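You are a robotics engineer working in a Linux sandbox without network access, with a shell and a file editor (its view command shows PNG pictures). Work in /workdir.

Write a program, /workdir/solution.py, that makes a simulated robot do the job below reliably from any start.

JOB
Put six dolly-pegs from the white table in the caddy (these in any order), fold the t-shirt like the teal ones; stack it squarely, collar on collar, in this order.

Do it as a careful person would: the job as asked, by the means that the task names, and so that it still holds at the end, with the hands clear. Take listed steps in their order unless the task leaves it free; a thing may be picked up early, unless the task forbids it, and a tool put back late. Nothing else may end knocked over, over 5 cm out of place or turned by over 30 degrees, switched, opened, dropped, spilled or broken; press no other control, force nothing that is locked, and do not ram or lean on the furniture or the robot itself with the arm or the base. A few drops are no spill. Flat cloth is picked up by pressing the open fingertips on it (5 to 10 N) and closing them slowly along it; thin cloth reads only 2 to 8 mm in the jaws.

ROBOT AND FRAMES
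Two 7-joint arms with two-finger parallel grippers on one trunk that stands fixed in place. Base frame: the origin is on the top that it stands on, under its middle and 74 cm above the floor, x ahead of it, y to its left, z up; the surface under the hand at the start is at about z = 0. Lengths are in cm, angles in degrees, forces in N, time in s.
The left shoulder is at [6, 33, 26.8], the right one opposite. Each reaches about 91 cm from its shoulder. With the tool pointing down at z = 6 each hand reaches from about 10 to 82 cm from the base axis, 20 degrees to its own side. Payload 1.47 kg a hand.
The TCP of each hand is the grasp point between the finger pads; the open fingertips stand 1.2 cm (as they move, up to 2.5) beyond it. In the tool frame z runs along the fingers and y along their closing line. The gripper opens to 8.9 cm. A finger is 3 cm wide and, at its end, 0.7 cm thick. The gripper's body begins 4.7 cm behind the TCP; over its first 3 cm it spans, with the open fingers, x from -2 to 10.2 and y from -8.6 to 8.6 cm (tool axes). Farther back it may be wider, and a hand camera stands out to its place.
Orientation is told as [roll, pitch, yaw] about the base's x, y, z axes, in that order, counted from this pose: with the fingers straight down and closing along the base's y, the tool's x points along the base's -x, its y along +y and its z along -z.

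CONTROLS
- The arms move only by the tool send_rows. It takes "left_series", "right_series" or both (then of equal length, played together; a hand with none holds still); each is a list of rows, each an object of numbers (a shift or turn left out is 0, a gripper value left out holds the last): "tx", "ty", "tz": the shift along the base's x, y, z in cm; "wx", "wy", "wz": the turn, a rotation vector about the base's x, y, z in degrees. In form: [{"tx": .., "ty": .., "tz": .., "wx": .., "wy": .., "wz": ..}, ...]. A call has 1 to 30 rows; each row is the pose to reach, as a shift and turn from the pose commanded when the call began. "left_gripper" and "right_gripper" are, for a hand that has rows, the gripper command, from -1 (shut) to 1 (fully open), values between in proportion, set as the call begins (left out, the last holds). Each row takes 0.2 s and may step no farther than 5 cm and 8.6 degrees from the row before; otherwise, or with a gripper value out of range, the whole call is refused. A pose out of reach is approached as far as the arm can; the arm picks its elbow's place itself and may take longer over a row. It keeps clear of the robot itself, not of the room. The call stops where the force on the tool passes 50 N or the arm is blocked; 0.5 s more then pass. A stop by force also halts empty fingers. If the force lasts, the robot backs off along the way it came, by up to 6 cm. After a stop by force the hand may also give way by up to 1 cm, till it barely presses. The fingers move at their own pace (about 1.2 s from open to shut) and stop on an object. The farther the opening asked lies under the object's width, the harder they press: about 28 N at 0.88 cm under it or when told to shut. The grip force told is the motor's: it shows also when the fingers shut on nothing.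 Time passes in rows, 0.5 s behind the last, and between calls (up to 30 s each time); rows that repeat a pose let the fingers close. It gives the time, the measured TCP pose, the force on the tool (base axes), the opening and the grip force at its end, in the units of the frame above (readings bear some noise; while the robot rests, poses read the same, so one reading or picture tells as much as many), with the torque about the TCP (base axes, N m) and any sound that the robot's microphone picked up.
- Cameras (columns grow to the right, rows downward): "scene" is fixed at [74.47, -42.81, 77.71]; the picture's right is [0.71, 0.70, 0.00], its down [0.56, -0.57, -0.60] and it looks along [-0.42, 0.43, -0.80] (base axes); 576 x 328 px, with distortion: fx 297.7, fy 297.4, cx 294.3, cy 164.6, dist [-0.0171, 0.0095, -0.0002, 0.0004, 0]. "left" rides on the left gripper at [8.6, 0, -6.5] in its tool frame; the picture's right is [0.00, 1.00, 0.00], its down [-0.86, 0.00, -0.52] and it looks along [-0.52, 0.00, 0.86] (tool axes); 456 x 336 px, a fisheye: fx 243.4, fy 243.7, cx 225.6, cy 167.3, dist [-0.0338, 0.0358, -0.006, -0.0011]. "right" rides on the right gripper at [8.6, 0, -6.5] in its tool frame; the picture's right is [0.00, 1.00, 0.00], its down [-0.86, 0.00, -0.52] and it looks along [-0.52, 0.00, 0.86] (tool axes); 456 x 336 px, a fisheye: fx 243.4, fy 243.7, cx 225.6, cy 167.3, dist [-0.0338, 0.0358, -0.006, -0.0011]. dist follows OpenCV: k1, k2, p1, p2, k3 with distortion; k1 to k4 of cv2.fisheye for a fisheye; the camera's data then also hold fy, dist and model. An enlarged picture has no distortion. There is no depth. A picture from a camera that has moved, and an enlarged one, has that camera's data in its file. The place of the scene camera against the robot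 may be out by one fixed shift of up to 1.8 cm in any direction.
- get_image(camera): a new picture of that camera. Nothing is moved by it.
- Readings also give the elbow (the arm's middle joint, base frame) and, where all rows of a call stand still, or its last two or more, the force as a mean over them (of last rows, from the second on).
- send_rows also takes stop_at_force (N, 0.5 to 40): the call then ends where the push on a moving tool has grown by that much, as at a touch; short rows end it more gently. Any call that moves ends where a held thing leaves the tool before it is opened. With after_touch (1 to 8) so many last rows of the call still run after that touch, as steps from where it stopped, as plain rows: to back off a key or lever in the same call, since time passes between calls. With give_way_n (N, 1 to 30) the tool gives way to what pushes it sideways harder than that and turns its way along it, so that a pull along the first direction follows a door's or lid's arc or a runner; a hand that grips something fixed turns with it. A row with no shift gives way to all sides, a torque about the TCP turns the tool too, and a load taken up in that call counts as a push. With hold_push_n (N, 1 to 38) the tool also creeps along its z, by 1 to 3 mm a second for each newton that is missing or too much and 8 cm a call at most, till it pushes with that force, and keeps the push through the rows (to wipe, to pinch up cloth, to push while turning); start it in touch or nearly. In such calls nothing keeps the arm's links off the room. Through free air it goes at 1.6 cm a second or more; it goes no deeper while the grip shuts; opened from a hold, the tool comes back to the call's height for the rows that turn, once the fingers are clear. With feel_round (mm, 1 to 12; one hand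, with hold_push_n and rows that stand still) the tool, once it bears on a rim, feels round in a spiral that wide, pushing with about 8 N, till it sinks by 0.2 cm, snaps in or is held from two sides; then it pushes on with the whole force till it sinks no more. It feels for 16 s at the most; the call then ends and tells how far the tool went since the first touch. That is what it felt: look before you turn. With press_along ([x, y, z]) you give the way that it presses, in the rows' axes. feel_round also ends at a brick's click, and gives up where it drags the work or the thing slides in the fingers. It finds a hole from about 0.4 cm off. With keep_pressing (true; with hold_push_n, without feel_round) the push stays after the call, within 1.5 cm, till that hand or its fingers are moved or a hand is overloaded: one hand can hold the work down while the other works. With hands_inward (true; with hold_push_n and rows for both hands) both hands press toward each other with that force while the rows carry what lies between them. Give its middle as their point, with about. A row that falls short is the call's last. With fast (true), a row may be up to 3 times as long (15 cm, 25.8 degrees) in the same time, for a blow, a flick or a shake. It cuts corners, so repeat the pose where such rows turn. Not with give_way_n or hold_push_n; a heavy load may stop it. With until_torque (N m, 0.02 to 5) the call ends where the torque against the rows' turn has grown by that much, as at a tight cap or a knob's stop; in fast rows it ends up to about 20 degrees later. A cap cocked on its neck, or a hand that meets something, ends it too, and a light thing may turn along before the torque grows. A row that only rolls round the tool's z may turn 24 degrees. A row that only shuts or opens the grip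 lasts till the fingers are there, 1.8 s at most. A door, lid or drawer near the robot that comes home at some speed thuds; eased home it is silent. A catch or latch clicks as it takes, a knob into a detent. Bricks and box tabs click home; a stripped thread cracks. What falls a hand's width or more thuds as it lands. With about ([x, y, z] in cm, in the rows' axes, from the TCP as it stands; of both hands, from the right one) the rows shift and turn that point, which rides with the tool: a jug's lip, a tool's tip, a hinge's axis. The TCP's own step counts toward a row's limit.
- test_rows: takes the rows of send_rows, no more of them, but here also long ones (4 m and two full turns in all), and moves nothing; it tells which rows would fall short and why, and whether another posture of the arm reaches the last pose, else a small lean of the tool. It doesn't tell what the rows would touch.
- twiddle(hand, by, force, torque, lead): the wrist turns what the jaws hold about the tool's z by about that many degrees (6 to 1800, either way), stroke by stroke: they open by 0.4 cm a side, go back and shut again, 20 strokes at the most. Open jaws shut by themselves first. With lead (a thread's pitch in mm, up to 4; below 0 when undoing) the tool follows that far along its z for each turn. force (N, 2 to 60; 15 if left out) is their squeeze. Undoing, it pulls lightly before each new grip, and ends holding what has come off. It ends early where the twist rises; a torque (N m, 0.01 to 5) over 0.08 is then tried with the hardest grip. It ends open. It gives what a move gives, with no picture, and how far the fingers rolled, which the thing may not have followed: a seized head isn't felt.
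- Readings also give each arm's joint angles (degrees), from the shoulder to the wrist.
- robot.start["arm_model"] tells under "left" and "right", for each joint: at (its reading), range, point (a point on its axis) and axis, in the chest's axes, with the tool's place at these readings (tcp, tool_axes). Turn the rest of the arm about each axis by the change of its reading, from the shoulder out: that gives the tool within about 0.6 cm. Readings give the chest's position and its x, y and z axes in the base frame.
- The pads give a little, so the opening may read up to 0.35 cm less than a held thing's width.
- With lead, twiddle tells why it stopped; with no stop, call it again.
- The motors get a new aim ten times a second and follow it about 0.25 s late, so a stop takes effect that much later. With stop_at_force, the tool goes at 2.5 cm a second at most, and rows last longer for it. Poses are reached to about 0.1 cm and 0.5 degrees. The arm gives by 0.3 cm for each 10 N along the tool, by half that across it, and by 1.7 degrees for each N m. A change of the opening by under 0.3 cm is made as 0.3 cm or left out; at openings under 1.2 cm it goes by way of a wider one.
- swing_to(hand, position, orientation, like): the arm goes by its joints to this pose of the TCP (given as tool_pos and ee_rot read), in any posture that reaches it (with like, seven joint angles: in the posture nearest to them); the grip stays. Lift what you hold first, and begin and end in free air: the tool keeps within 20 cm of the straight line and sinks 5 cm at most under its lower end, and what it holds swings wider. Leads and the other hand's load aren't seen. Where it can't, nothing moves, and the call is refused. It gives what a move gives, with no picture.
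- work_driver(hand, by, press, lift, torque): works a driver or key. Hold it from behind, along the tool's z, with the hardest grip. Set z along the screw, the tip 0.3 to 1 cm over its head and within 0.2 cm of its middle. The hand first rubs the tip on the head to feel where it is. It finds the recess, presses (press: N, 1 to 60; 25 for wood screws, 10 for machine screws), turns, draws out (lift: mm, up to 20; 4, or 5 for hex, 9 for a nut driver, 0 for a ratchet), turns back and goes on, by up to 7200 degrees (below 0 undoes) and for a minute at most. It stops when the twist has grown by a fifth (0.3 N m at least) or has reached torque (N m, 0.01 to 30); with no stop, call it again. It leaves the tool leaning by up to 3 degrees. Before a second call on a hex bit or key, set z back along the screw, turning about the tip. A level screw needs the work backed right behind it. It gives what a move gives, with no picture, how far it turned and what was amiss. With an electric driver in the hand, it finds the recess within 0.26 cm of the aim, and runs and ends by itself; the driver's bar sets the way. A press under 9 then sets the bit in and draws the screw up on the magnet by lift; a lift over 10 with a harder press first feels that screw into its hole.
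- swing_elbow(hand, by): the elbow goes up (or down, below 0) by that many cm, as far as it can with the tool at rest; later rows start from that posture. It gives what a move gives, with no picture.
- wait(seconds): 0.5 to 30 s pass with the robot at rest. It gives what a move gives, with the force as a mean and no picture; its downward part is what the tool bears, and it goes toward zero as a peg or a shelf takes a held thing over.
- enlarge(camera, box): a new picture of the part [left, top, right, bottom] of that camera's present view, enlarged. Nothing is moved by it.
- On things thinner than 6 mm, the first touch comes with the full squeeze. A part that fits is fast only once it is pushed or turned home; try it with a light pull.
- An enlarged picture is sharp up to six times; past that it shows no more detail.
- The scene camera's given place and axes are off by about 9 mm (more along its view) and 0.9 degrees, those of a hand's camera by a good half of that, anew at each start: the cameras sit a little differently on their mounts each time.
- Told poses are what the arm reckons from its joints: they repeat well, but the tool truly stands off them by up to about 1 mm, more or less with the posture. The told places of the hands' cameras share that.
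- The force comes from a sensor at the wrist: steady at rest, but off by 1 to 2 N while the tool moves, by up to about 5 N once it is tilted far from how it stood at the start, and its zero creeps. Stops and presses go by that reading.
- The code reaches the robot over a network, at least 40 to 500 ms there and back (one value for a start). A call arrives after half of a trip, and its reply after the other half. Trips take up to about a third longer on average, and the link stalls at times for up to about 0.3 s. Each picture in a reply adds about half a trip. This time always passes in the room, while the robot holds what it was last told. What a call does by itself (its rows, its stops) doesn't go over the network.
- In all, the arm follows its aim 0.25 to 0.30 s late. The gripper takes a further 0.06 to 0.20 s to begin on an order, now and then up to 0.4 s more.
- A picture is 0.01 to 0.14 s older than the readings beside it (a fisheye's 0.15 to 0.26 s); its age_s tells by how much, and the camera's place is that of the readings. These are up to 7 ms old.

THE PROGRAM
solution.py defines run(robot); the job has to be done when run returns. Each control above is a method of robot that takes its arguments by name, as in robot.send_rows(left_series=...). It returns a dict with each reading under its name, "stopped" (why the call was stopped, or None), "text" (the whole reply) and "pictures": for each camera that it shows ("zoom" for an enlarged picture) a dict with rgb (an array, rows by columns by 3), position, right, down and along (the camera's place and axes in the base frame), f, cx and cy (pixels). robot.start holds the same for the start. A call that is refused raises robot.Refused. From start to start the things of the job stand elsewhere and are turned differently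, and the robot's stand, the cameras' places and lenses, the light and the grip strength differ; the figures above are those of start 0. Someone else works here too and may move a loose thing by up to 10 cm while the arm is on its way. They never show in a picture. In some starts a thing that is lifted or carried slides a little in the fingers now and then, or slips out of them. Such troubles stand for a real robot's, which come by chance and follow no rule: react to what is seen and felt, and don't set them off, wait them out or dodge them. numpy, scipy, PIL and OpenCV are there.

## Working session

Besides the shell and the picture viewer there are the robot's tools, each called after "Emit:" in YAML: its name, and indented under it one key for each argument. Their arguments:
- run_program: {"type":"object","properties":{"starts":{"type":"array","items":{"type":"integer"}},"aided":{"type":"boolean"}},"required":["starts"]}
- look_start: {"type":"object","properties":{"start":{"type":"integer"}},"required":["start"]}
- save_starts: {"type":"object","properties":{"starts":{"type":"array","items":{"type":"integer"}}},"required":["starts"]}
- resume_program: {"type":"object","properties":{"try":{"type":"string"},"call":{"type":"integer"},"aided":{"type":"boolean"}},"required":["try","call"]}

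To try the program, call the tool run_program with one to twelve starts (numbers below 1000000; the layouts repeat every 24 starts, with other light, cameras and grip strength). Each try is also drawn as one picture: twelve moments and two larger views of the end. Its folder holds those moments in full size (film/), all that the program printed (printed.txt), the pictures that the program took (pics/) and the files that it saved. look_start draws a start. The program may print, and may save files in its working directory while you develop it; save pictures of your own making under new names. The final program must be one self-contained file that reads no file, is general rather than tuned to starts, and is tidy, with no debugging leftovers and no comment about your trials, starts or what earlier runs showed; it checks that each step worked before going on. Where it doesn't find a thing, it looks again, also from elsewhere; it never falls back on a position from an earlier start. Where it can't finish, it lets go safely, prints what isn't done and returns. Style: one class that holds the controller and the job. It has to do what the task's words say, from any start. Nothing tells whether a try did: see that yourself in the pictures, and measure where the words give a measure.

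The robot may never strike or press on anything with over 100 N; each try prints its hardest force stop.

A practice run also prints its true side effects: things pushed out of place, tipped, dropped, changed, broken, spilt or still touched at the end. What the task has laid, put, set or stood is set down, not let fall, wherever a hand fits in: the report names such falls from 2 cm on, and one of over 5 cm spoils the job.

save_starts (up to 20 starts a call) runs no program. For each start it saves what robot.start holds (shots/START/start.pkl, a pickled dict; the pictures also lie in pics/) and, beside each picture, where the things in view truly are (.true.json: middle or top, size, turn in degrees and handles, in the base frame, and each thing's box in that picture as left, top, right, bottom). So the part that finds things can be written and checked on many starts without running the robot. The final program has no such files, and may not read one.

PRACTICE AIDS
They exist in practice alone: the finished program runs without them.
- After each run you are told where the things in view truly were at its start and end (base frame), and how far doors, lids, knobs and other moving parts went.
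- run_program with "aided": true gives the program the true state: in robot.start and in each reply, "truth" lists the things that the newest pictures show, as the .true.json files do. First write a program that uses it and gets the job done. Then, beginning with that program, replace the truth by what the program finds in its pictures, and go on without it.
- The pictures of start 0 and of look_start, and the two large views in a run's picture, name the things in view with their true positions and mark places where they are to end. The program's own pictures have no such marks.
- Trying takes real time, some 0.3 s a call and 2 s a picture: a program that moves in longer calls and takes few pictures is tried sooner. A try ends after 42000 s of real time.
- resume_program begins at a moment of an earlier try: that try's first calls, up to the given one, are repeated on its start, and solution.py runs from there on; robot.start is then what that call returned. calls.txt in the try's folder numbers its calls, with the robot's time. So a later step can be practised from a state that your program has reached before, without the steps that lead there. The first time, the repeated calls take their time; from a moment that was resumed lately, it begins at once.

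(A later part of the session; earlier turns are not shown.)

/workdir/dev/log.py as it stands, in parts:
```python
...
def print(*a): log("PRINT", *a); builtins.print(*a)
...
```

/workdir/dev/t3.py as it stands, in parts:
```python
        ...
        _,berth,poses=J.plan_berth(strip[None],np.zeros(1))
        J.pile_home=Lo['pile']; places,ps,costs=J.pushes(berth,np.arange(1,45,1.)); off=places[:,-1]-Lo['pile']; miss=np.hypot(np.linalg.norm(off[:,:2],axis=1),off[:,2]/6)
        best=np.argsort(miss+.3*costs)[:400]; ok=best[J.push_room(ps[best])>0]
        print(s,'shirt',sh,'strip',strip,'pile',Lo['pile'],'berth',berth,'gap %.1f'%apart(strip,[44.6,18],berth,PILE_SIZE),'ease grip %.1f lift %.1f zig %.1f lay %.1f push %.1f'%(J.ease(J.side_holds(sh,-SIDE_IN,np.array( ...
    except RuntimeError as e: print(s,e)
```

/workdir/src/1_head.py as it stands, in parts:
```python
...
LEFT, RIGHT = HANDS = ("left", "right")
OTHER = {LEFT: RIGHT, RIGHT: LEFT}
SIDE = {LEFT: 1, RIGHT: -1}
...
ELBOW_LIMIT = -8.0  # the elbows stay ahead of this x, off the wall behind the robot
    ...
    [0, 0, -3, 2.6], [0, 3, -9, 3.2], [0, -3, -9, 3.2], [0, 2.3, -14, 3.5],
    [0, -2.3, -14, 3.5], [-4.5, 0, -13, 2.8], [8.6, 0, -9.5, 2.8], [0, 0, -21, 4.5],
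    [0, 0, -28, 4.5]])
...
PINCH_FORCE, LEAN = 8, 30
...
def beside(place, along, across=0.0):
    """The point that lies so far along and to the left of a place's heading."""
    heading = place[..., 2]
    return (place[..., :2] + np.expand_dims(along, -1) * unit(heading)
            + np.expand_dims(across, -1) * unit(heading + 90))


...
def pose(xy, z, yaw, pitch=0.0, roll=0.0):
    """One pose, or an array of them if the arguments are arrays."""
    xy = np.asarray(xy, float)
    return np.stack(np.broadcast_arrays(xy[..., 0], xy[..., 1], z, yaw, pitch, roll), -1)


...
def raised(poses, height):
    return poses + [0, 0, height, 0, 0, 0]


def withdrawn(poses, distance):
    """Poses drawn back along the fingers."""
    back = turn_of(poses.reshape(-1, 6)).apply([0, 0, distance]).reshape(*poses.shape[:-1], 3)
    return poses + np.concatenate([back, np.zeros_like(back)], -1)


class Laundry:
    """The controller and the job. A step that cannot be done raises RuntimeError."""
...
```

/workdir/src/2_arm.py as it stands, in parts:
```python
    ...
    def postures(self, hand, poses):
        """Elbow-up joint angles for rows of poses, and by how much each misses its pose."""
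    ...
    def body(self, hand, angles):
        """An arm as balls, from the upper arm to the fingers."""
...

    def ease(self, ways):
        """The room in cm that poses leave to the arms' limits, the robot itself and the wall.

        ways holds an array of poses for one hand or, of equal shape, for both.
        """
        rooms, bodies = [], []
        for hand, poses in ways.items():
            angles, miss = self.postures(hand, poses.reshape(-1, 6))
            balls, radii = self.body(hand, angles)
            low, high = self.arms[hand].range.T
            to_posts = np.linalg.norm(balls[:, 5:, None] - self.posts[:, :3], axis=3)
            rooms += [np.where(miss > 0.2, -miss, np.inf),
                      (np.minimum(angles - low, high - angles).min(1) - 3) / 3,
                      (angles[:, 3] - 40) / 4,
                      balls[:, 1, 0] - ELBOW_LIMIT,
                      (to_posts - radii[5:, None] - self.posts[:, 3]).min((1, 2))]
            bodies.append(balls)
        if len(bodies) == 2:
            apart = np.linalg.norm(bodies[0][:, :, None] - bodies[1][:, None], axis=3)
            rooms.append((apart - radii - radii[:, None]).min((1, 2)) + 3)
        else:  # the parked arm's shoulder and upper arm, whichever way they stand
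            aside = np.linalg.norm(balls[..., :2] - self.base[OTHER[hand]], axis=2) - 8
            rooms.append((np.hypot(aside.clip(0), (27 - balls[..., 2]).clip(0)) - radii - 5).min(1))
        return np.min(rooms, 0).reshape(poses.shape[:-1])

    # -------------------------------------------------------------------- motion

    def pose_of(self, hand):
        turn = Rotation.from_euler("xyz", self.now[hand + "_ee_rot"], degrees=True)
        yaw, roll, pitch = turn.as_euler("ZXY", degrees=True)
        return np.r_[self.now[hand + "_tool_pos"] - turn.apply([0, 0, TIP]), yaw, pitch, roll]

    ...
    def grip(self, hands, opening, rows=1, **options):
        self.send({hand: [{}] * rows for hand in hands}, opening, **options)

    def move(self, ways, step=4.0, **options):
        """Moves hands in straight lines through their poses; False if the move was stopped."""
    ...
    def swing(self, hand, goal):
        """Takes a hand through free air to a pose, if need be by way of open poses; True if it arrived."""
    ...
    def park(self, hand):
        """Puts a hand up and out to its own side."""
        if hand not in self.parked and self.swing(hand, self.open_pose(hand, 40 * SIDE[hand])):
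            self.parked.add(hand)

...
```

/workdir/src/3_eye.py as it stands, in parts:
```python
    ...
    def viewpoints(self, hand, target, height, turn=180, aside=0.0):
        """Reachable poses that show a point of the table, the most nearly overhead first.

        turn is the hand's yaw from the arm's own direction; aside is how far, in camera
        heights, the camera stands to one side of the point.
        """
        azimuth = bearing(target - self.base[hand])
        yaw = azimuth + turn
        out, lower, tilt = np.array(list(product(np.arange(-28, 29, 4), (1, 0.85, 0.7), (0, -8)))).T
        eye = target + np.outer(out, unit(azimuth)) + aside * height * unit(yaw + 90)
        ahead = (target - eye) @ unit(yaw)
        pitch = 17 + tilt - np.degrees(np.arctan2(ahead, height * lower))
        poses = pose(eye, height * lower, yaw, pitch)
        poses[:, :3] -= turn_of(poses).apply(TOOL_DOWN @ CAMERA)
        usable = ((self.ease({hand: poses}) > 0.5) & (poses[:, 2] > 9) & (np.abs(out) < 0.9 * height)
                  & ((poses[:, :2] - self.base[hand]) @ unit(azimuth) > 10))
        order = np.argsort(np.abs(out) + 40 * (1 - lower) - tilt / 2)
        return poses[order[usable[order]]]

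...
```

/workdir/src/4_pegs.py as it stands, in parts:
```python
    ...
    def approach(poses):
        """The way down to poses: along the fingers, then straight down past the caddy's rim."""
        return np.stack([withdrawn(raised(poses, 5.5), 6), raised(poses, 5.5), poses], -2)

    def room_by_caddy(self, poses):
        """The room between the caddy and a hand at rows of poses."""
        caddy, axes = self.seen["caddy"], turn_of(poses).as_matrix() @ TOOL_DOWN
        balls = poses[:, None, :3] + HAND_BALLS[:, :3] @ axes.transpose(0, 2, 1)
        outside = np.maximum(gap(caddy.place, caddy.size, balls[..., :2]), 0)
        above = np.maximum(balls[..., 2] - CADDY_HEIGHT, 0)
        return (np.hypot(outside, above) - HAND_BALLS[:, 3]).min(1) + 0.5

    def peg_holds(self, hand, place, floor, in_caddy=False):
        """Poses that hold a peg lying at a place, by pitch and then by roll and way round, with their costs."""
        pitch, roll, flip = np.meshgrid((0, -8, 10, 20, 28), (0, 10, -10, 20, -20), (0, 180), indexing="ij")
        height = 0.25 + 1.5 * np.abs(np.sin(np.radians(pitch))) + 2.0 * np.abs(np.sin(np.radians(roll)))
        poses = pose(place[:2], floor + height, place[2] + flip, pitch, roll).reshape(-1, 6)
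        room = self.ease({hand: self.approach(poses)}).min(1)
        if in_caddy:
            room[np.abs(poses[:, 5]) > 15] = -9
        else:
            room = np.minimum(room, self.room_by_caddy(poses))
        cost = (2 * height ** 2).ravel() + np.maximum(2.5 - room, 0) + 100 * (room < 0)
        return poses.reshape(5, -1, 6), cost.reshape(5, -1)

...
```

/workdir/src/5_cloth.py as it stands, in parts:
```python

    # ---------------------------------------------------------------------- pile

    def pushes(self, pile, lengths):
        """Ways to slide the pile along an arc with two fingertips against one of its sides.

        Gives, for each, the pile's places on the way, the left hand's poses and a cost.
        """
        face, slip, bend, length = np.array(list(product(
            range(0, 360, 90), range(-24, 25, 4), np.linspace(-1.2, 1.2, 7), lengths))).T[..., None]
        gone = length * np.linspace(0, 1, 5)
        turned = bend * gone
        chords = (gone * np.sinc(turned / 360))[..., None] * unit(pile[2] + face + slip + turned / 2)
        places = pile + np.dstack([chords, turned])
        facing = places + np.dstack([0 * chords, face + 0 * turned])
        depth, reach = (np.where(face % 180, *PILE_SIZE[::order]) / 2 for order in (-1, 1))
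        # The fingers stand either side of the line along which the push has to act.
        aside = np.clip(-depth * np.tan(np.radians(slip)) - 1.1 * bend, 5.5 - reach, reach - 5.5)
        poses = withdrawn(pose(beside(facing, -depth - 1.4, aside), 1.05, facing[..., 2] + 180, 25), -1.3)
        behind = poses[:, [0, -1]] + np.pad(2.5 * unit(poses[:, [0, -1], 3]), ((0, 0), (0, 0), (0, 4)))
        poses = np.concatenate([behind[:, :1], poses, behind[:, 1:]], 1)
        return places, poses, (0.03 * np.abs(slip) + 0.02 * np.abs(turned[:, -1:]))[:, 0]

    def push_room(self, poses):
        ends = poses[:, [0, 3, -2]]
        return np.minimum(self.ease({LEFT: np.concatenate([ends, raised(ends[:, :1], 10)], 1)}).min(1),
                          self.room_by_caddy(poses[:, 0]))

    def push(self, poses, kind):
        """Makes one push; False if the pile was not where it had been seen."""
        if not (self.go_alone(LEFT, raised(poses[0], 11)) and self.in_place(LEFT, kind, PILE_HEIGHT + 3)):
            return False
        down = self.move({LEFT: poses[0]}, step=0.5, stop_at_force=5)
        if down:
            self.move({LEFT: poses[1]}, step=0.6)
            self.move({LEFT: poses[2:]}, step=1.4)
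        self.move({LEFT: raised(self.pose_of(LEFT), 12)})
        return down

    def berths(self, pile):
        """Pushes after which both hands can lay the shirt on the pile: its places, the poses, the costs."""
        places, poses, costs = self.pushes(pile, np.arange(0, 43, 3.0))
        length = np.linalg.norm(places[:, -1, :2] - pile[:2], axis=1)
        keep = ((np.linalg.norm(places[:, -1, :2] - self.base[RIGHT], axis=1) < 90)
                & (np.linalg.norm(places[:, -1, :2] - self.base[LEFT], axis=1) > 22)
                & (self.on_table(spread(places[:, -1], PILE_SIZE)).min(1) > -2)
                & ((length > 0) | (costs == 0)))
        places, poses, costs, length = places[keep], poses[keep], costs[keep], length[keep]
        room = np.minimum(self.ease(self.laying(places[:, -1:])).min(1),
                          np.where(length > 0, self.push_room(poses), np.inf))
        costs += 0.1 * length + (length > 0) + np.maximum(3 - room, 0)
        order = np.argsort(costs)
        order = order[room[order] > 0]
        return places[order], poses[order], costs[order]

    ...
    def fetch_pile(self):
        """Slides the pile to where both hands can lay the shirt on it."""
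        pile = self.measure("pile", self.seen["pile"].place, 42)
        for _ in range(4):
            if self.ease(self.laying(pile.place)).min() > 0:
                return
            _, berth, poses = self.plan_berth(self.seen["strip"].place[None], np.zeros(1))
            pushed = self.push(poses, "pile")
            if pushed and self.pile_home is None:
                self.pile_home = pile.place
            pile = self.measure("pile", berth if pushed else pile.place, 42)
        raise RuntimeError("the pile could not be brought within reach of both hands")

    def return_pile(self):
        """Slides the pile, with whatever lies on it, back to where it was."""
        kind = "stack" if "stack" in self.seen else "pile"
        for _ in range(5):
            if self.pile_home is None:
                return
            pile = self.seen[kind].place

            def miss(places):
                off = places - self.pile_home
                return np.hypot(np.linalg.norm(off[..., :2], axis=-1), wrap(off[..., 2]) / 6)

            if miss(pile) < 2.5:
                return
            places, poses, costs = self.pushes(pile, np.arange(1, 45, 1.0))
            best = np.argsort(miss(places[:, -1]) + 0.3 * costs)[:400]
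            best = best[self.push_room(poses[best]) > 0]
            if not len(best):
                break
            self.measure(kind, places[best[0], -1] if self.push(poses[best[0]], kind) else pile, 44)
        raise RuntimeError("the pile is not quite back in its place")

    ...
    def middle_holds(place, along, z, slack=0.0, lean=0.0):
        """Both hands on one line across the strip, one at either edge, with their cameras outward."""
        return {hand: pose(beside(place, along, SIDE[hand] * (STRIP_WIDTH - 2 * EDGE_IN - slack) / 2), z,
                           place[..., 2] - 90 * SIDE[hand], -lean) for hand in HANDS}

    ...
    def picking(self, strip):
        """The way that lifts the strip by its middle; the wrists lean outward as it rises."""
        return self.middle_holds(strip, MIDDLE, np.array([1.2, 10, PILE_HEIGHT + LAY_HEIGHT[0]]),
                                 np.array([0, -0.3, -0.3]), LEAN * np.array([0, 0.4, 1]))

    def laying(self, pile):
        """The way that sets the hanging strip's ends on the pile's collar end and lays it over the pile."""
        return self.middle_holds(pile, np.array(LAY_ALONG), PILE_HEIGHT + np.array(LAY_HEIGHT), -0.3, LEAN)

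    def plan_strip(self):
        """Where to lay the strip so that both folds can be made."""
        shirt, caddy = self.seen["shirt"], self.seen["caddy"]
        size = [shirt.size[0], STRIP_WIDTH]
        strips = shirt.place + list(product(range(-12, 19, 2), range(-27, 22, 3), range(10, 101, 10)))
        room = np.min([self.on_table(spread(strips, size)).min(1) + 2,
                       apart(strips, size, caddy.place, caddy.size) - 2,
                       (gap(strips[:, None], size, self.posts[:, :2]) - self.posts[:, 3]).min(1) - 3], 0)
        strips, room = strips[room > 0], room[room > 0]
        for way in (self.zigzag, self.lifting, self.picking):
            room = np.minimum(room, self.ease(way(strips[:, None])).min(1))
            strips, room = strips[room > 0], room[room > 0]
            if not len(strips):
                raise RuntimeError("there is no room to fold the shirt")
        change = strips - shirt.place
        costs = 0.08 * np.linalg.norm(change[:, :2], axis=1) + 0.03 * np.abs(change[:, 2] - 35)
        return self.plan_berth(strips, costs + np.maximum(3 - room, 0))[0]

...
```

```bash
cd /workdir && cat > solution.py <<'EOF'
exec_placeholder = None
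EOF
cat src/1_head.py src/2_arm.py > solution.py; cat >> solution.py <<'EOF'

def run(robot):
    J=Laundry(robot); J.park(RIGHT); J.park(LEFT)
    for yl,yr,ll,lr in ((90,90,0,0),(-90,90,0,0),(-90,-90,0,0)):
        J.park(RIGHT); J.park(LEFT)
        J.grip(HANDS,5)
        print(J.swing(LEFT,pose([45,30],20,yl)),J.swing(RIGHT,pose([45,4],20,yr)))
        for D in (18,16.5,15.5,14.5,13.5,12.5,11):
            J.move({LEFT:pose([45,17+D/2],20,yl),RIGHT:pose([45,17-D/2],20,yr)},step=1)
            print(yl,yr,D,(J.pose_of(LEFT)-J.pose_of(RIGHT)).round(1),J.now['stopped'],J.now['left_ft_force'], 'short' in J.now['text'])
            if D==15.5 and yl==90: robot.enlarge(camera='scene',box=[230,0,480,190])
            if J.now['stopped'] or 'short' in J.now['text']: print(J.now['text'][:300]); break
        J.move({LEFT:pose([45,30],20,yl),RIGHT:pose([45,4],20,yr)})
EOF
```

```text
(no output)
```

Emit:
run_program:
  starts: [0]

```text
start 0: the program ran to its end; ended at 68 s after 39 calls; force stops 1, the hardest at 50 N; side effects: none; picture: runs/012_start0/film.png
truly, at the start (base frame, cm): dolly-peg middle [61.3, -26.0, 0.8], turned -85.0 degrees; caddy top [47.9, -12.6, 0.4], turned -35.0 degrees; dolly-peg middle [26.6, -22.9, 0.8], turned -155.0 degrees; dolly-peg middle [18.4, -21.4, 0.8], turned 49.0 degrees; dolly-peg middle [44.2, -29.1, 0.8], turned -132.0 degrees; dolly-peg middle [61.1, -18.4, 0.8], turned -173.0 degrees; dolly-peg middle [8.2, 7.7, 0.8], turned 14.0 degrees; small orange t-shirt middle [40.4, 24.0, 0.2], its own corners (two of the hem, then the upper outer ends) [[63.5, 7.3, 0.2], [63.6, 40.6, 0.2], [28.9, 49.2, 0.3], [28.9, -1.2, 0.3]], the middle of its top edge [20.1, 24.0, 0.2], 100% lying open; caddy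 middle [47.9, -12.6, 2.5], turned -35.0 degrees
truly, at the end (base frame, cm): dolly-peg middle [61.3, -26.0, 0.8], turned -85.0 degrees; caddy top [47.9, -12.6, 0.4], turned -35.0 degrees; dolly-peg middle [26.6, -22.9, 0.8], turned -155.0 degrees; dolly-peg middle [18.4, -21.4, 0.8], turned 49.0 degrees; dolly-peg middle [44.2, -29.1, 0.8], turned -132.0 degrees; dolly-peg middle [61.1, -18.4, 0.8], turned -173.0 degrees; dolly-peg middle [8.2, 7.7, 0.8], turned 14.0 degrees; small orange t-shirt middle [40.4, 24.0, 0.2], its own corners (two of the hem, then the upper outer ends) [[63.5, 7.3, 0.2], [63.6, 40.6, 0.2], [28.9, 49.2, 0.3], [28.9, -1.2, 0.3]], the middle of its top edge [20.1, 24.0, 0.2], 100% lying open; caddy middle [47.9, -12.6, 2.5], turned -35.0 degrees; folded teal t-shirt middle [44.0, 62.9, 3.1], turned 85.0 degrees; folded teal t-shirt middle [43.0, 63.0, 1.0], turned 82.0 degrees
True True
90 90 18 [ 0.  18.   0.  -0.3  0.2  0.3] None [-0.1, 0.2, -0.2] False
90 90 16.5 [ 0.  16.6 -0.1  0.2 -0.1 -0.1] None [0.3, 0.3, 0.1] False
90 90 15.5 [-0.2 16.1 -0.2  0.2  1.2  0.4] None [1.5, 6.4, -1.9] False
90 90 14.5 [-0.3 15.7 -0.3  1.   3.3  0.6] None [3.1, 20.5, -3.6] False
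90 90 13.5 [-0.4 15.3 -0.4  1.2  5.4  0.8] None [4.9, 40.5, -7.6] False
90 90 12.5 [-0.2 14.6 -0.6  0.8  9.7  0.6] stopped in row 2 (left hand): the force on the tool passed its limit at 50 N (the readings are from after the stop) (hand on the other arm); the commanded pose is now the measured one [0.1, 0.3, -0.2] True
clock: 23.6
left_tool_pos: [45.33, 24.85, 22.67]
left_ee_rot: [-0.1, 5.7, 91.1]
left_ft_force: [0.1, 0.3, -0.2]
left_torque: [-0.05, 0.03, 0.01]
left_gripper_width: 5.0
left_gripper_force: 0.0
left_joint angles: [6.5, -13.6, 2.2, 131.8, 7.1, 60.8, -83.6]
left_elbow: [4.2, 33.01, 56.49]
left hand out
True True
-90 90 18 [-1.000e-01  1.800e+01 -0.000e+00 -1.797e+02  2.000e-01 -1.000e-01] None [0.2, 0.0, -0.1] False
-90 90 16.5 [-0.000e+00  1.650e+01  0.000e+00 -1.803e+02  2.000e-01 -1.000e-01] None [0.5, 0.6, 0.2] False
-90 90 15.5 [ 1.000e-01  1.550e+01 -0.000e+00 -1.798e+02 -2.000e-01  2.000e-01] None [0.2, 0.4, 0.1] False
-90 90 14.5 [  -0.    14.6    0.  -180.3   -0.3    0.2] None [0.9, 0.6, 0.2] False
-90 90 13.5 [-1.000e-01  1.350e+01 -1.000e-01 -1.798e+02  6.000e-01 -6.000e-01] None [0.7, 0.1, 0.2] False
-90 90 12.5 [ 0.000e+00  1.260e+01  1.000e-01 -1.798e+02 -3.000e-01  1.000e-01] None [0.3, 0.2, 0.4] False
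-90 90 11 [ 0.000e+00  1.100e+01 -0.000e+00 -1.802e+02 -3.000e-01  1.000e-01] None [0.6, 1.4, 0.6] False
True True
-90 -90 18 [ 0.  17.9  0.  -0.3 -0.3 -0.5] None [-0.1, 0.3, -0.3] False
-90 -90 16.5 [ 0.  16.5  0.1  0.3 -0.   0.5] None [0.2, -0.1, -0.5] False
-90 -90 15.5 [-0.2 16.  -0.   0.2 -1.4  0. ] None [1.2, 7.3, -0.8] False
-90 -90 14.5 [-0.2 15.6  0.   0.6 -3.6 -0.5] None [1.3, 19.2, -0.3] False
-90 -90 13.5 [-0.3 15.3  0.1  0.9 -5.1 -0.6] None [3.1, 37.7, -0.9] False
-90 -90 12.5 [-0.2 15.1 -0.1  1.2 -6.2  0.1] None [4.8, 48.6, 3.2] True
clock: 67.0
left_tool_pos: [45.44, 24.89, 22.8]
left_ee_rot: [0.5, -4.3, -89.0]
left_ft_force: [4.8, 48.6, 3.2]
left_torque: [-4.56, 0.45, -0.19]
left_gripper_width: 5.0
left_gripper_force: 0.1
left_joint angles: [5.6, -13.6, 3.7, 131.6, 5.7, 60.9, 97.5]
left_elbow: [4.18, 32.79, 56.5]
left hand out
```

```bash
cd /workdir && cat > dev/ed.py <<'EOF'
def sub(f,a,b,c=1):
    f='/workdir/src/'+f; s=open(f).read(); assert a in s,(f,a); open(f,'w').write(s.replace(a,b,c))
def between(f,a,b,new):
    f='/workdir/src/'+f; s=open(f).read(); i=s.index(a); j=s.index(b,i) if b else len(s); open(f,'w').write(s[:i]+new+s[j:])
EOF
PYTHONPATH=dev python3 - <<'EOF'
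from ed import *
sub('1_head.py','[-4.5, 0, -13, 2.8]','[-2.7, 0, -13, 2.8]')
between('2_arm.py','    def ease(','    # ------------','''    def ease(self, ways):
        """The room in cm that ways leave to the arms' limits, the robot itself and the wall.

        ways holds rows of poses, or an array of such rows, for one hand or for both alike.
        """
        rooms, bodies = [], []
        for hand, poses in ways.items():
            angles, miss = self.postures(hand, poses.reshape(-1, 6))
            balls, radii = self.body(hand, angles)
            low, high = self.arms[hand].range.T
            wrist = angles[:, 6].reshape(poses.shape[:-1])
            wound = np.abs(np.unwrap(wrist, period=360) - wrist).ravel() > 180
            to_posts = np.linalg.norm(balls[:, 5:, None] - self.posts[:, :3], axis=3)
            rooms += [np.where((miss > 0.2) | wound, -1, np.inf),
                      (np.minimum(angles - low, high - angles).min(1) - 3) / 3,
                      (angles[:, 3] - 38) / 4,
                      balls[:, 1, 0] - ELBOW_LIMIT,
                      (to_posts - radii[5:, None] - self.posts[:, 3]).min((1, 2))]
            bodies.append(balls)
        if len(bodies) == 2:
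            between = np.linalg.norm(bodies[0][:, :, None] - bodies[1][:, None], axis=3)
            rooms.append((between - radii - radii[:, None]).min((1, 2)) + 1)
        else:  # the parked arm's shoulder and upper arm, whichever way they stand
            aside = np.linalg.norm(balls[..., :2] - self.base[OTHER[hand]], axis=2) - 8
            rooms.append((np.hypot(aside.clip(0), (27 - balls[..., 2]).clip(0)) - radii - 5).min(1))
        return np.min(rooms, 0).reshape(poses.shape[:-1]).min(-1)

''')
sub('3_eye.py','self.ease({hand: poses}) > 0.5','self.ease({hand: poses[:, None]}) > 0.5')
sub('4_pegs.py','self.ease({hand: self.approach(poses)}).min(1)','self.ease({hand: self.approach(poses)})')
f='5_cloth.py'
sub(f,'def pushes(self, pile, lengths):','def pushes(self, pile, lengths, lean):')
sub(f,'range(-24, 25, 4)','range(-32, 33, 4)')
sub(f,'''poses = withdrawn(pose(beside(facing, -depth - 1.4, aside), 1.05, facing[..., 2] + 180, 25), -1.3)''','''poses = withdrawn(pose(beside(facing, -depth - 1.4, aside), 1.05, facing[..., 2] + 180, lean), -1.3)''')
sub(f,'''(0.03 * np.abs(slip) + 0.02''','''((slip / 22) ** 2 + 0.02''')
between(f,'    def push_room(','    def push(','''    def push_room(self, poses):
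        way = np.concatenate([raised(poses[:, :1], 11), poses[:, [0, 3, -2]]], 1)
        return np.minimum(self.ease({LEFT: way}), self.room_by_caddy(poses[:, 0]))

''')
sub(f,'np.arange(0, 43, 3.0))','np.arange(0, 43, 3.0), 0)')
sub(f,'np.arange(1, 45, 1.0))','np.arange(1, 45, 1.0), 25)')
sub(f,'self.ease(self.laying(places[:, -1:])).min(1)','self.ease(self.laying(places[:, -1:]))')
sub(f,'self.ease(self.laying(pile.place)).min() > 0','self.ease(self.laying(pile.place)) > 0')
sub(f,'self.ease(way(strips[:, None])).min(1)','self.ease(way(strips[:, None]))')
sub(f,'size)).min(1) + 2,','size)).min(1) + 4,')
sub(f,'''one at either edge, with their cameras outward."""''','''one at either edge, their wrists leaning outward."""''')
sub(f,'place[..., 2] - 90 * SIDE[hand], -lean)','place[..., 2] + 90, lean * SIDE[hand])')
sub(f,'LEAN * np.array([0, 0.4, 1])','np.array([5, LEAN / 2, LEAN])')
s=open('/workdir/dev/t3.py').read()
s=s.replace('np.arange(1,45,1.))','np.arange(1,45,1.),25)').replace("lay %.1f push","pick %.1f lay %.1f push").replace("J.ease(J.laying(berth)).min(),","J.ease(J.picking(strip)),J.ease(J.laying(berth)).min(),")
open('/workdir/dev/t3.py','w').write(s)
EOF
python3 dev/t3.py
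```

```text
0 there is no room to fold the shirt onto the pile
1 shirt [47. 16. -3.] strip [41. 13.  7.] pile [37. 59. 25.] berth [40. 41.  3.] gap 8.5 ease grip 3.3 lift 0.6 zig 0.8 pick 0.6 lay 4.1 push 11.7 back 0.0 t 1.8 1.1
2 there is no room to fold the shirt onto the pile
3 shirt [46. 24. -0.] strip [42. 15. 10.] pile [47. 64. 33.] berth [46. 38.  1.] gap 1.7 ease grip 1.7 lift 0.4 zig 0.9 pick 0.6 lay 3.7 push 14.2 back 0.0 t 1.4 0.8
4 shirt [48. 19.  1.] strip [46.  1. 61.] pile [ 53.  60. -15.] berth [47. 40. -7.] gap 4.9 ease grip 3.3 lift 4.5 zig 4.4 pick 2.2 lay 3.7 push 9.5 back 0.0 t 2.1 1.1
5 shirt [41. 24. -0.] strip [41. -0. 50.] pile [49. 63. 33.] berth [46. 37.  1.] gap 4.6 ease grip 3.9 lift 1.3 zig 1.1 pick 0.5 lay 4.7 push 13.3 back 0.0 t 1.6 0.7
6 shirt [39. 24. -1.] strip [43.  3. 69.] pile [ 38.  62. -12.] berth [36. 45.  2.] gap 8.4 ease grip 4.3 lift 6.2 zig 3.7 pick 1.6 lay 3.9 push 6.1 back 0.0 t 1.9 1.0
7 shirt [46. 23. -1.] strip [44. 20. 19.] pile [33. 67. 18.] berth [35. 46.  1.] gap 6.3 ease grip 1.7 lift 0.5 zig 1.4 pick 0.4 lay 3.4 push 10.8 back 0.0 t 2.0 0.9
8 shirt [43. 24.  2.] strip [45. -0. 52.] pile [37. 64. 18.] berth [38. 46. -4.] gap 13.2 ease grip 4.0 lift 2.9 zig 3.5 pick 2.0 lay 3.1 push 12.7 back 0.0 t 2.1 1.0
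9 shirt [40. 19. -3.] strip [48. -5. 67.] pile [53. 63. 29.] berth [53. 33. -7.] gap 5.1 ease grip 5.3 lift 3.8 zig 0.1 pick 0.9 lay 4.8 push 12.4 back 0.0 t 2.1 0.8
10 shirt [41. 25.  1.] strip [47. -2. 61.] pile [35. 65. 10.] berth [34. 47.  3.] gap 16.8 ease grip 3.7 lift 2.8 zig 2.4 pick 2.2 lay 3.0 push 10.5 back 0.0 t 1.8 1.0
11 shirt [46. 19. -0.] strip [42. 16. 10.] pile [42. 64. -9.] berth [41. 43. -1.] gap 6.6 ease grip 3.7 lift 1.1 zig 0.4 pick 0.7 lay 3.3 push 7.9 back 0.0 t 1.9 1.1
12 shirt [46. 19. -0.] strip [48.  1. 60.] pile [57. 56.  2.] berth [ 52.  39. -12.] gap 4.0 ease grip 3.7 lift 2.3 zig 4.7 pick 1.0 lay 3.3 push 9.6 back 0.0 t 2.1 0.9
13 there is no room to fold the shirt onto the pile
14 shirt [35. 16.  3.] strip [43.  1. 73.] pile [31. 63.  0.] berth [32. 48.  0.] gap 13.7 ease grip 6.3 lift 7.6 zig 1.6 pick 2.2 lay 2.9 push 7.1 back 0.0 t 1.4 0.9
15 shirt [46. 19. -0.] strip [42. 16. 10.] pile [ 47.  58. -20.] berth [44. 43. -8.] gap 5.1 ease grip 3.7 lift 1.1 zig 0.4 pick 0.7 lay 3.3 push 7.0 back 0.0 t 1.9 1.2
16 shirt [40. 19.  1.] strip [44. -2. 51.] pile [47. 62. 27.] berth [47. 38. -2.] gap 7.5 ease grip 6.7 lift 1.6 zig 2.0 pick 2.2 lay 3.7 push 16.1 back 0.0 t 2.0 0.8
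17 there is no room to fold the shirt onto the pile
19 shirt [ 39.  20. -10.] strip [41. -1. 60.] pile [27. 65. 26.] berth [32. 48.  4.] gap 15.8 ease grip 3.1 lift 2.7 zig 2.2 pick 2.2 lay 2.9 push 9.0 back 0.0 t 1.8 0.9
20 shirt [46. 19. -0.] strip [42. 16. 10.] pile [49. 60.  2.] berth [43. 43. -5.] gap 5.0 ease grip 3.7 lift 1.2 zig 0.4 pick 0.7 lay 3.9 push 13.0 back 0.0 t 1.5 0.9
21 there is no room to fold the shirt
```

```bash
cd /workdir; ls; wc -l src/*; cat src/1_head.py src/2_arm.py
```

```text
__pycache__
dev
pics
runs
shots
solution.py
src
start0
  145 src/1_head.py
  156 src/2_arm.py
  246 src/3_eye.py
  148 src/4_pegs.py
  241 src/5_cloth.py
   25 src/6_main.py
  961 total
"""Puts the dolly-pegs in the caddy, folds the t-shirt and stacks it on the teal pile.

Lengths are in cm and angles in degrees, in the base frame. A pose is
[x, y, z, yaw, pitch, roll] of the point between a hand's fingertips; at a positive
pitch the wrist leans away from the hand's camera. A place is [x, y, heading] on the
table; a garment's heading runs from its collar to its other end.

The shirt is folded with both hands in two moves. Lifted along one side and laid down
in a zigzag, it becomes a strip with both sides tucked under. Lifted across its middle
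and laid onto the pile, the strip is halved. The right hand cannot reach the pile, so
the pile is slid nearer for this and slid back afterwards.
"""

from itertools import product
from types import SimpleNamespace

import cv2
import numpy as np
from scipy.optimize import least_squares
from scipy.spatial import ConvexHull, cKDTree
from scipy.spatial.transform import Rotation

LEFT, RIGHT = HANDS = ("left", "right")
OTHER = {LEFT: RIGHT, RIGHT: LEFT}
SIDE = {LEFT: 1, RIGHT: -1}

TOOL_DOWN = np.diag([-1.0, 1.0, -1.0])  # tool axes when the fingers point straight down
TIP = 2.5  # fingertips beyond the TCP
FULL_OPENING = 8.9
CAMERA = np.array([8.6, 0.0, -9.0])  # from the fingertips, in tool axes
CLEAR_ROWS = 198  # picture rows that the fingers never cover
ELBOW_LIMIT = -8.0  # the elbows stay ahead of this x, off the wall behind the robot

# The hand as balls: x, y, z from the fingertips in tool axes, and radius.
HAND_BALLS = np.array([
    [0, 0, -3, 2.6], [0, 3, -9, 3.2], [0, -3, -9, 3.2], [0, 2.3, -14, 3.5],
    [0, -2.3, -14, 3.5], [-2.7, 0, -13, 2.8], [8.6, 0, -9.5, 2.8], [0, 0, -21, 4.5],
    [0, 0, -28, 4.5]])

PEG_COUNT = 6
PEG_LENGTH, PEG_WIDTH = 7.6, 1.6
CADDY_HEIGHT, CADDY_FLOOR = 5.0, 0.4
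PILE_SIZE, PILE_HEIGHT = np.array([22.9, 18.9]), 4.2
STRIP_WIDTH = 18.0
SIDE_IN, SHOULDER_IN, HEM_IN, REVERSAL = 9.2, 4.5, 2.0, 19.0
MIDDLE, EDGE_IN, MIDDLE_OPENING = 1.0, 1.3, 5.0
LAY_ALONG, LAY_HEIGHT = (-12.5, -11.5, 9.0), (22.8, 19.8, 1.8)
PINCH_FORCE, LEAN = 8, 30


def unit(angle):
    """The unit vector of a heading, or one for each of many."""
    return np.stack([np.cos(np.radians(angle)), np.sin(np.radians(angle))], -1)


def bearing(vector):
    return np.degrees(np.arctan2(vector[..., 1], vector[..., 0]))


def wrap(angle, period=360):
    return (angle + period / 2) % period - period / 2


def beside(place, along, across=0.0):
    """The point that lies so far along and to the left of a place's heading."""
    heading = place[..., 2]
    return (place[..., :2] + np.expand_dims(along, -1) * unit(heading)
            + np.expand_dims(across, -1) * unit(heading + 90))


def relative(place, points):
    """Points as distances along and to the left of a place's heading."""
    offset, heading = points - place[..., :2], place[..., 2]
    return np.stack([(offset * unit(heading)).sum(-1), (offset * unit(heading + 90)).sum(-1)], -1)


def spread(place, size):
    """The corners, the middles of the sides and the centre of a rectangle."""
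    along, across = np.array(list(product((-0.5, 0, 0.5), repeat=2))).T
    return beside(place[..., None, :], size[0] * along, size[1] * across)


def gap(place, size, points):
    """How far points lie outside a rectangle; negative inside it."""
    beyond = np.abs(relative(place, points)) - np.asarray(size) / 2
    return np.linalg.norm(np.maximum(beyond, 0), axis=-1) + np.minimum(beyond.max(-1), 0)


def apart(place, size, other_place, other_size):
    """The distance between two rectangles; negative where they overlap."""
    return np.minimum(gap(place[..., None, :], size, spread(other_place, other_size)).min(-1),
                      gap(other_place[..., None, :], other_size, spread(place, size)).min(-1))


def pose(xy, z, yaw, pitch=0.0, roll=0.0):
    """One pose, or an array of them if the arguments are arrays."""
    xy = np.asarray(xy, float)
    return np.stack(np.broadcast_arrays(xy[..., 0], xy[..., 1], z, yaw, pitch, roll), -1)


def turn_of(poses):
    return Rotation.from_euler("ZXY", poses[..., [3, 5, 4]], degrees=True)


def tcp_of(poses):
    return poses[..., :3] + turn_of(poses).apply([0, 0, TIP])


def raised(poses, height):
    return poses + [0, 0, height, 0, 0, 0]


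def withdrawn(poses, distance):
    """Poses drawn back along the fingers."""
    back = turn_of(poses.reshape(-1, 6)).apply([0, 0, distance]).reshape(*poses.shape[:-1], 3)
    return poses + np.concatenate([back, np.zeros_like(back)], -1)


class Laundry:
    """The controller and the job. A step that cannot be done raises RuntimeError."""

    def __init__(self, robot):
        self.robot = robot
        self.now = robot.start
        self.arms = {}
        for hand in HANDS:
            arm = {key: np.array(value, float) for key, value in robot.start["arm_model"][hand].items()}
            for key in ("point", "tcp"):
                arm[key] += robot.start["chest position"]
            self.arms[hand] = SimpleNamespace(**arm)
        self.base = {hand: self.arms[hand].point[0, :2] for hand in HANDS}
        # The arms' columns and the trunk as balls.
        self.posts = np.array(
            [[*self.base[hand], z, 5.0] for hand in HANDS for z in range(2, 31, 4)]
            + [[0, 0, z, 2.5] for z in range(12, 70, 3)]
            + [[0, 0, 2, 4.5], [0, 0, 6, 4.5], [5, 0, 10.5, 3], [-5, 0, 10.5, 3.5]])
        self.mount = {hand: np.zeros(6) for hand in HANDS}
        self.parked, self.holding = set(), set()
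        self.seen = {}
        self.table_marks = list(self.base.values())
        self.pegs = []
        self.pegs_in = 0
        self.layers = []
        self.pile_home = None

    # ---------------------------------------------------------------- kinematics

    def chain(self, hand, angles):
        """Joint points, joint axes, TCP and tool axes for rows of joint angles."""
        arm = self.arms[hand]
        turn, shift = np.tile(np.eye(3), (len(angles), 1, 1)), np.zeros(3)
        points, axes = [], []
        for point, axis, change in zip(arm.point, arm.axis, (angles - arm.at).T):
            points.append(turn @ point + shift)
            axes.append(turn @ axis)
            turn = turn @ Rotation.from_rotvec(np.outer(np.radians(change), axis)).as_matrix()
            shift = points[-1] - turn @ point
        return np.stack(points, 1), np.stack(axes, 1), turn @ arm.tcp + shift, turn @ arm.tool_axes.T

    def postures(self, hand, poses):
        """Elbow-up joint angles for rows of poses, and by how much each misses its pose."""
        arm = self.arms[hand]
        goal, goal_axes = tcp_of(poses), turn_of(poses).as_matrix() @ TOOL_DOWN
        azimuth = bearing(withdrawn(poses, 25)[:, :2] - self.base[hand])
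        sense = np.sign(arm.axis[0, 2])
        angles = np.tile([0.0, 0, 0, 110, 0, 70, 0], (len(poses), 1))
        angles[:, 0] = sense * azimuth
        angles[:, 6] = sense * wrap(180 + azimuth - poses[:, 3])
        for _ in range(14):
            points, axes, tcp, tool = self.chain(hand, angles)
            twist = Rotation.from_matrix(goal_axes @ tool.transpose(0, 2, 1)).as_rotvec()
            error = np.hstack([goal - tcp, 20 * twist])
            slopes = np.concatenate([np.cross(axes, tcp[:, None] - points), 20 * axes], 2)
            slopes[:, 2] = 0
            step = np.linalg.solve(slopes @ slopes.transpose(0, 2, 1) + np.eye(7),
                                   slopes @ error[..., None])[..., 0]
            step /= np.maximum(1, np.abs(step).max(1, keepdims=True) / 0.4)
            angles = np.clip(angles + np.degrees(step), *arm.range.T)
        return angles, np.linalg.norm(error, axis=1)

    def body(self, hand, angles):
        """An arm as balls, from the upper arm to the fingers."""
        points, _, tcp, tool = self.chain(hand, angles)
        links = [points[:, 1] * 0.5 + points[:, 2] * 0.5, points[:, 2]]
        links += [points[:, 3] * (1 - part) + points[:, 4] * part for part in np.linspace(0, 1, 6)]
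        balls = tcp[:, None] + (HAND_BALLS[:, :3] + [0, 0, TIP]) @ tool.transpose(0, 2, 1)
        radii = np.r_[7, 7, 7, 7, 6, 5, 5, 5, HAND_BALLS[:, 3]]
        return np.concatenate([np.stack(links, 1), balls], 1), radii

    def ease(self, ways):
        """The room in cm that ways leave to the arms' limits, the robot itself and the wall.

        ways holds rows of poses, or an array of such rows, for one hand or for both alike.
        """
        rooms, bodies = [], []
        for hand, poses in ways.items():
            angles, miss = self.postures(hand, poses.reshape(-1, 6))
            balls, radii = self.body(hand, angles)
            low, high = self.arms[hand].range.T
            wrist = angles[:, 6].reshape(poses.shape[:-1])
            wound = np.abs(np.unwrap(wrist, period=360) - wrist).ravel() > 180
            to_posts = np.linalg.norm(balls[:, 5:, None] - self.posts[:, :3], axis=3)
            rooms += [np.where((miss > 0.2) | wound, -1, np.inf),
                      (np.minimum(angles - low, high - angles).min(1) - 3) / 3,
                      (angles[:, 3] - 38) / 4,
                      balls[:, 1, 0] - ELBOW_LIMIT,
                      (to_posts - radii[5:, None] - self.posts[:, 3]).min((1, 2))]
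            bodies.append(balls)
        if len(bodies) == 2:
            between = np.linalg.norm(bodies[0][:, :, None] - bodies[1][:, None], axis=3)
            rooms.append((between - radii - radii[:, None]).min((1, 2)) + 1)
        else:  # the parked arm's shoulder and upper arm, whichever way they stand
            aside = np.linalg.norm(balls[..., :2] - self.base[OTHER[hand]], axis=2) - 8
            rooms.append((np.hypot(aside.clip(0), (27 - balls[..., 2]).clip(0)) - radii - 5).min(1))
        return np.min(rooms, 0).reshape(poses.shape[:-1]).min(-1)

    # -------------------------------------------------------------------- motion

    def pose_of(self, hand):
        turn = Rotation.from_euler("xyz", self.now[hand + "_ee_rot"], degrees=True)
        yaw, roll, pitch = turn.as_euler("ZXY", degrees=True)
        return np.r_[self.now[hand + "_tool_pos"] - turn.apply([0, 0, TIP]), yaw, pitch, roll]

    def opening(self, hand):
        return self.now[hand + "_gripper_width"]

    def send(self, rows, opening=None, **options):
        for hand, series in rows.items():
            options[hand + "_series"] = series
            if opening is not None:
                options[hand + "_gripper"] = float(2 * opening / FULL_OPENING - 1)
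            self.parked.discard(hand)
        self.now = self.robot.send_rows(**options)
        return not self.now["stopped"]

    def grip(self, hands, opening, rows=1, **options):
        self.send({hand: [{}] * rows for hand in hands}, opening, **options)

    def move(self, ways, step=4.0, **options):
        """Moves hands in straight lines through their poses; False if the move was stopped."""
        paths = {}
        for hand, way in ways.items():
            paths[hand] = np.vstack([self.pose_of(hand), way])
            paths[hand][:, 3] = np.unwrap(paths[hand][:, 3], period=360)
        legs = np.diff(list(paths.values()), axis=1)
        counts = np.maximum(np.linalg.norm(legs[..., :3], axis=2) / step,
                            np.linalg.norm(legs[..., 3:], axis=2) / 6)
        marks = np.r_[0, np.cumsum(np.maximum(np.ceil(counts.max(0)), 1))]
        for first in range(0, int(marks[-1]), 30):
            ticks = np.arange(first, min(first + 30, marks[-1]) + 1)
            rows = {}
            for hand, path in paths.items():
                poses = np.column_stack([np.interp(ticks, marks, column) for column in path.T])
                tcp, turn = tcp_of(poses), turn_of(poses)
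                shifts = np.hstack([tcp[1:] - tcp[0], (turn[1:] * turn[0].inv()).as_rotvec(degrees=True)])
                rows[hand] = [dict(zip(("tx", "ty", "tz", "wx", "wy", "wz"), map(float, shift)))
                              for shift in shifts]
            if not self.send(rows, **options):
                return False
        return True

    def swing_straight(self, hand, goal):
        """One swing by the joints, unless it would take the elbow too far back; True if it arrived."""
        angles = self.postures(hand, goal[None])[0][0]
        elbow = self.chain(hand, np.linspace(self.now[hand + "_joint angles"], angles, 12))[0][:, 2, 0]
        if elbow.min() < min(elbow[0], ELBOW_LIMIT) - 2:
            return False
        try:
            self.now = self.robot.swing_to(
                hand=hand, position=tcp_of(goal).tolist(), like=angles.tolist(),
                orientation=turn_of(goal).as_euler("xyz", degrees=True).tolist())
        except self.robot.Refused:
            return False
        self.parked.discard(hand)
        return np.linalg.norm(self.pose_of(hand)[:3] - goal[:3]) < 1.5

    def open_pose(self, hand, azimuth):
        """A pose well above the table with the arm unfolded."""
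        return pose(self.base[hand] + 38 * unit(azimuth), 28, 180 + azimuth)

    def swing(self, hand, goal):
        """Takes a hand through free air to a pose, if need be by way of open poses; True if it arrived."""
        here = self.pose_of(hand)
        if here[2] < 9:
            self.move({hand: withdrawn(here, 11 - here[2])})
        for end in (here, goal):
            if self.swing_straight(hand, goal):
                return True
            azimuth = bearing(withdrawn(end, 25)[:2] - self.base[hand])
            self.swing_straight(hand, self.open_pose(hand, np.clip(azimuth, -58, 58)))
        return self.swing_straight(hand, goal)

    def park(self, hand):
        """Puts a hand up and out to its own side."""
        if hand not in self.parked and self.swing(hand, self.open_pose(hand, 40 * SIDE[hand])):
            self.parked.add(hand)

    def go_alone(self, hand, goal):
        self.park(OTHER[hand])
        return self.swing(hand, goal)
```

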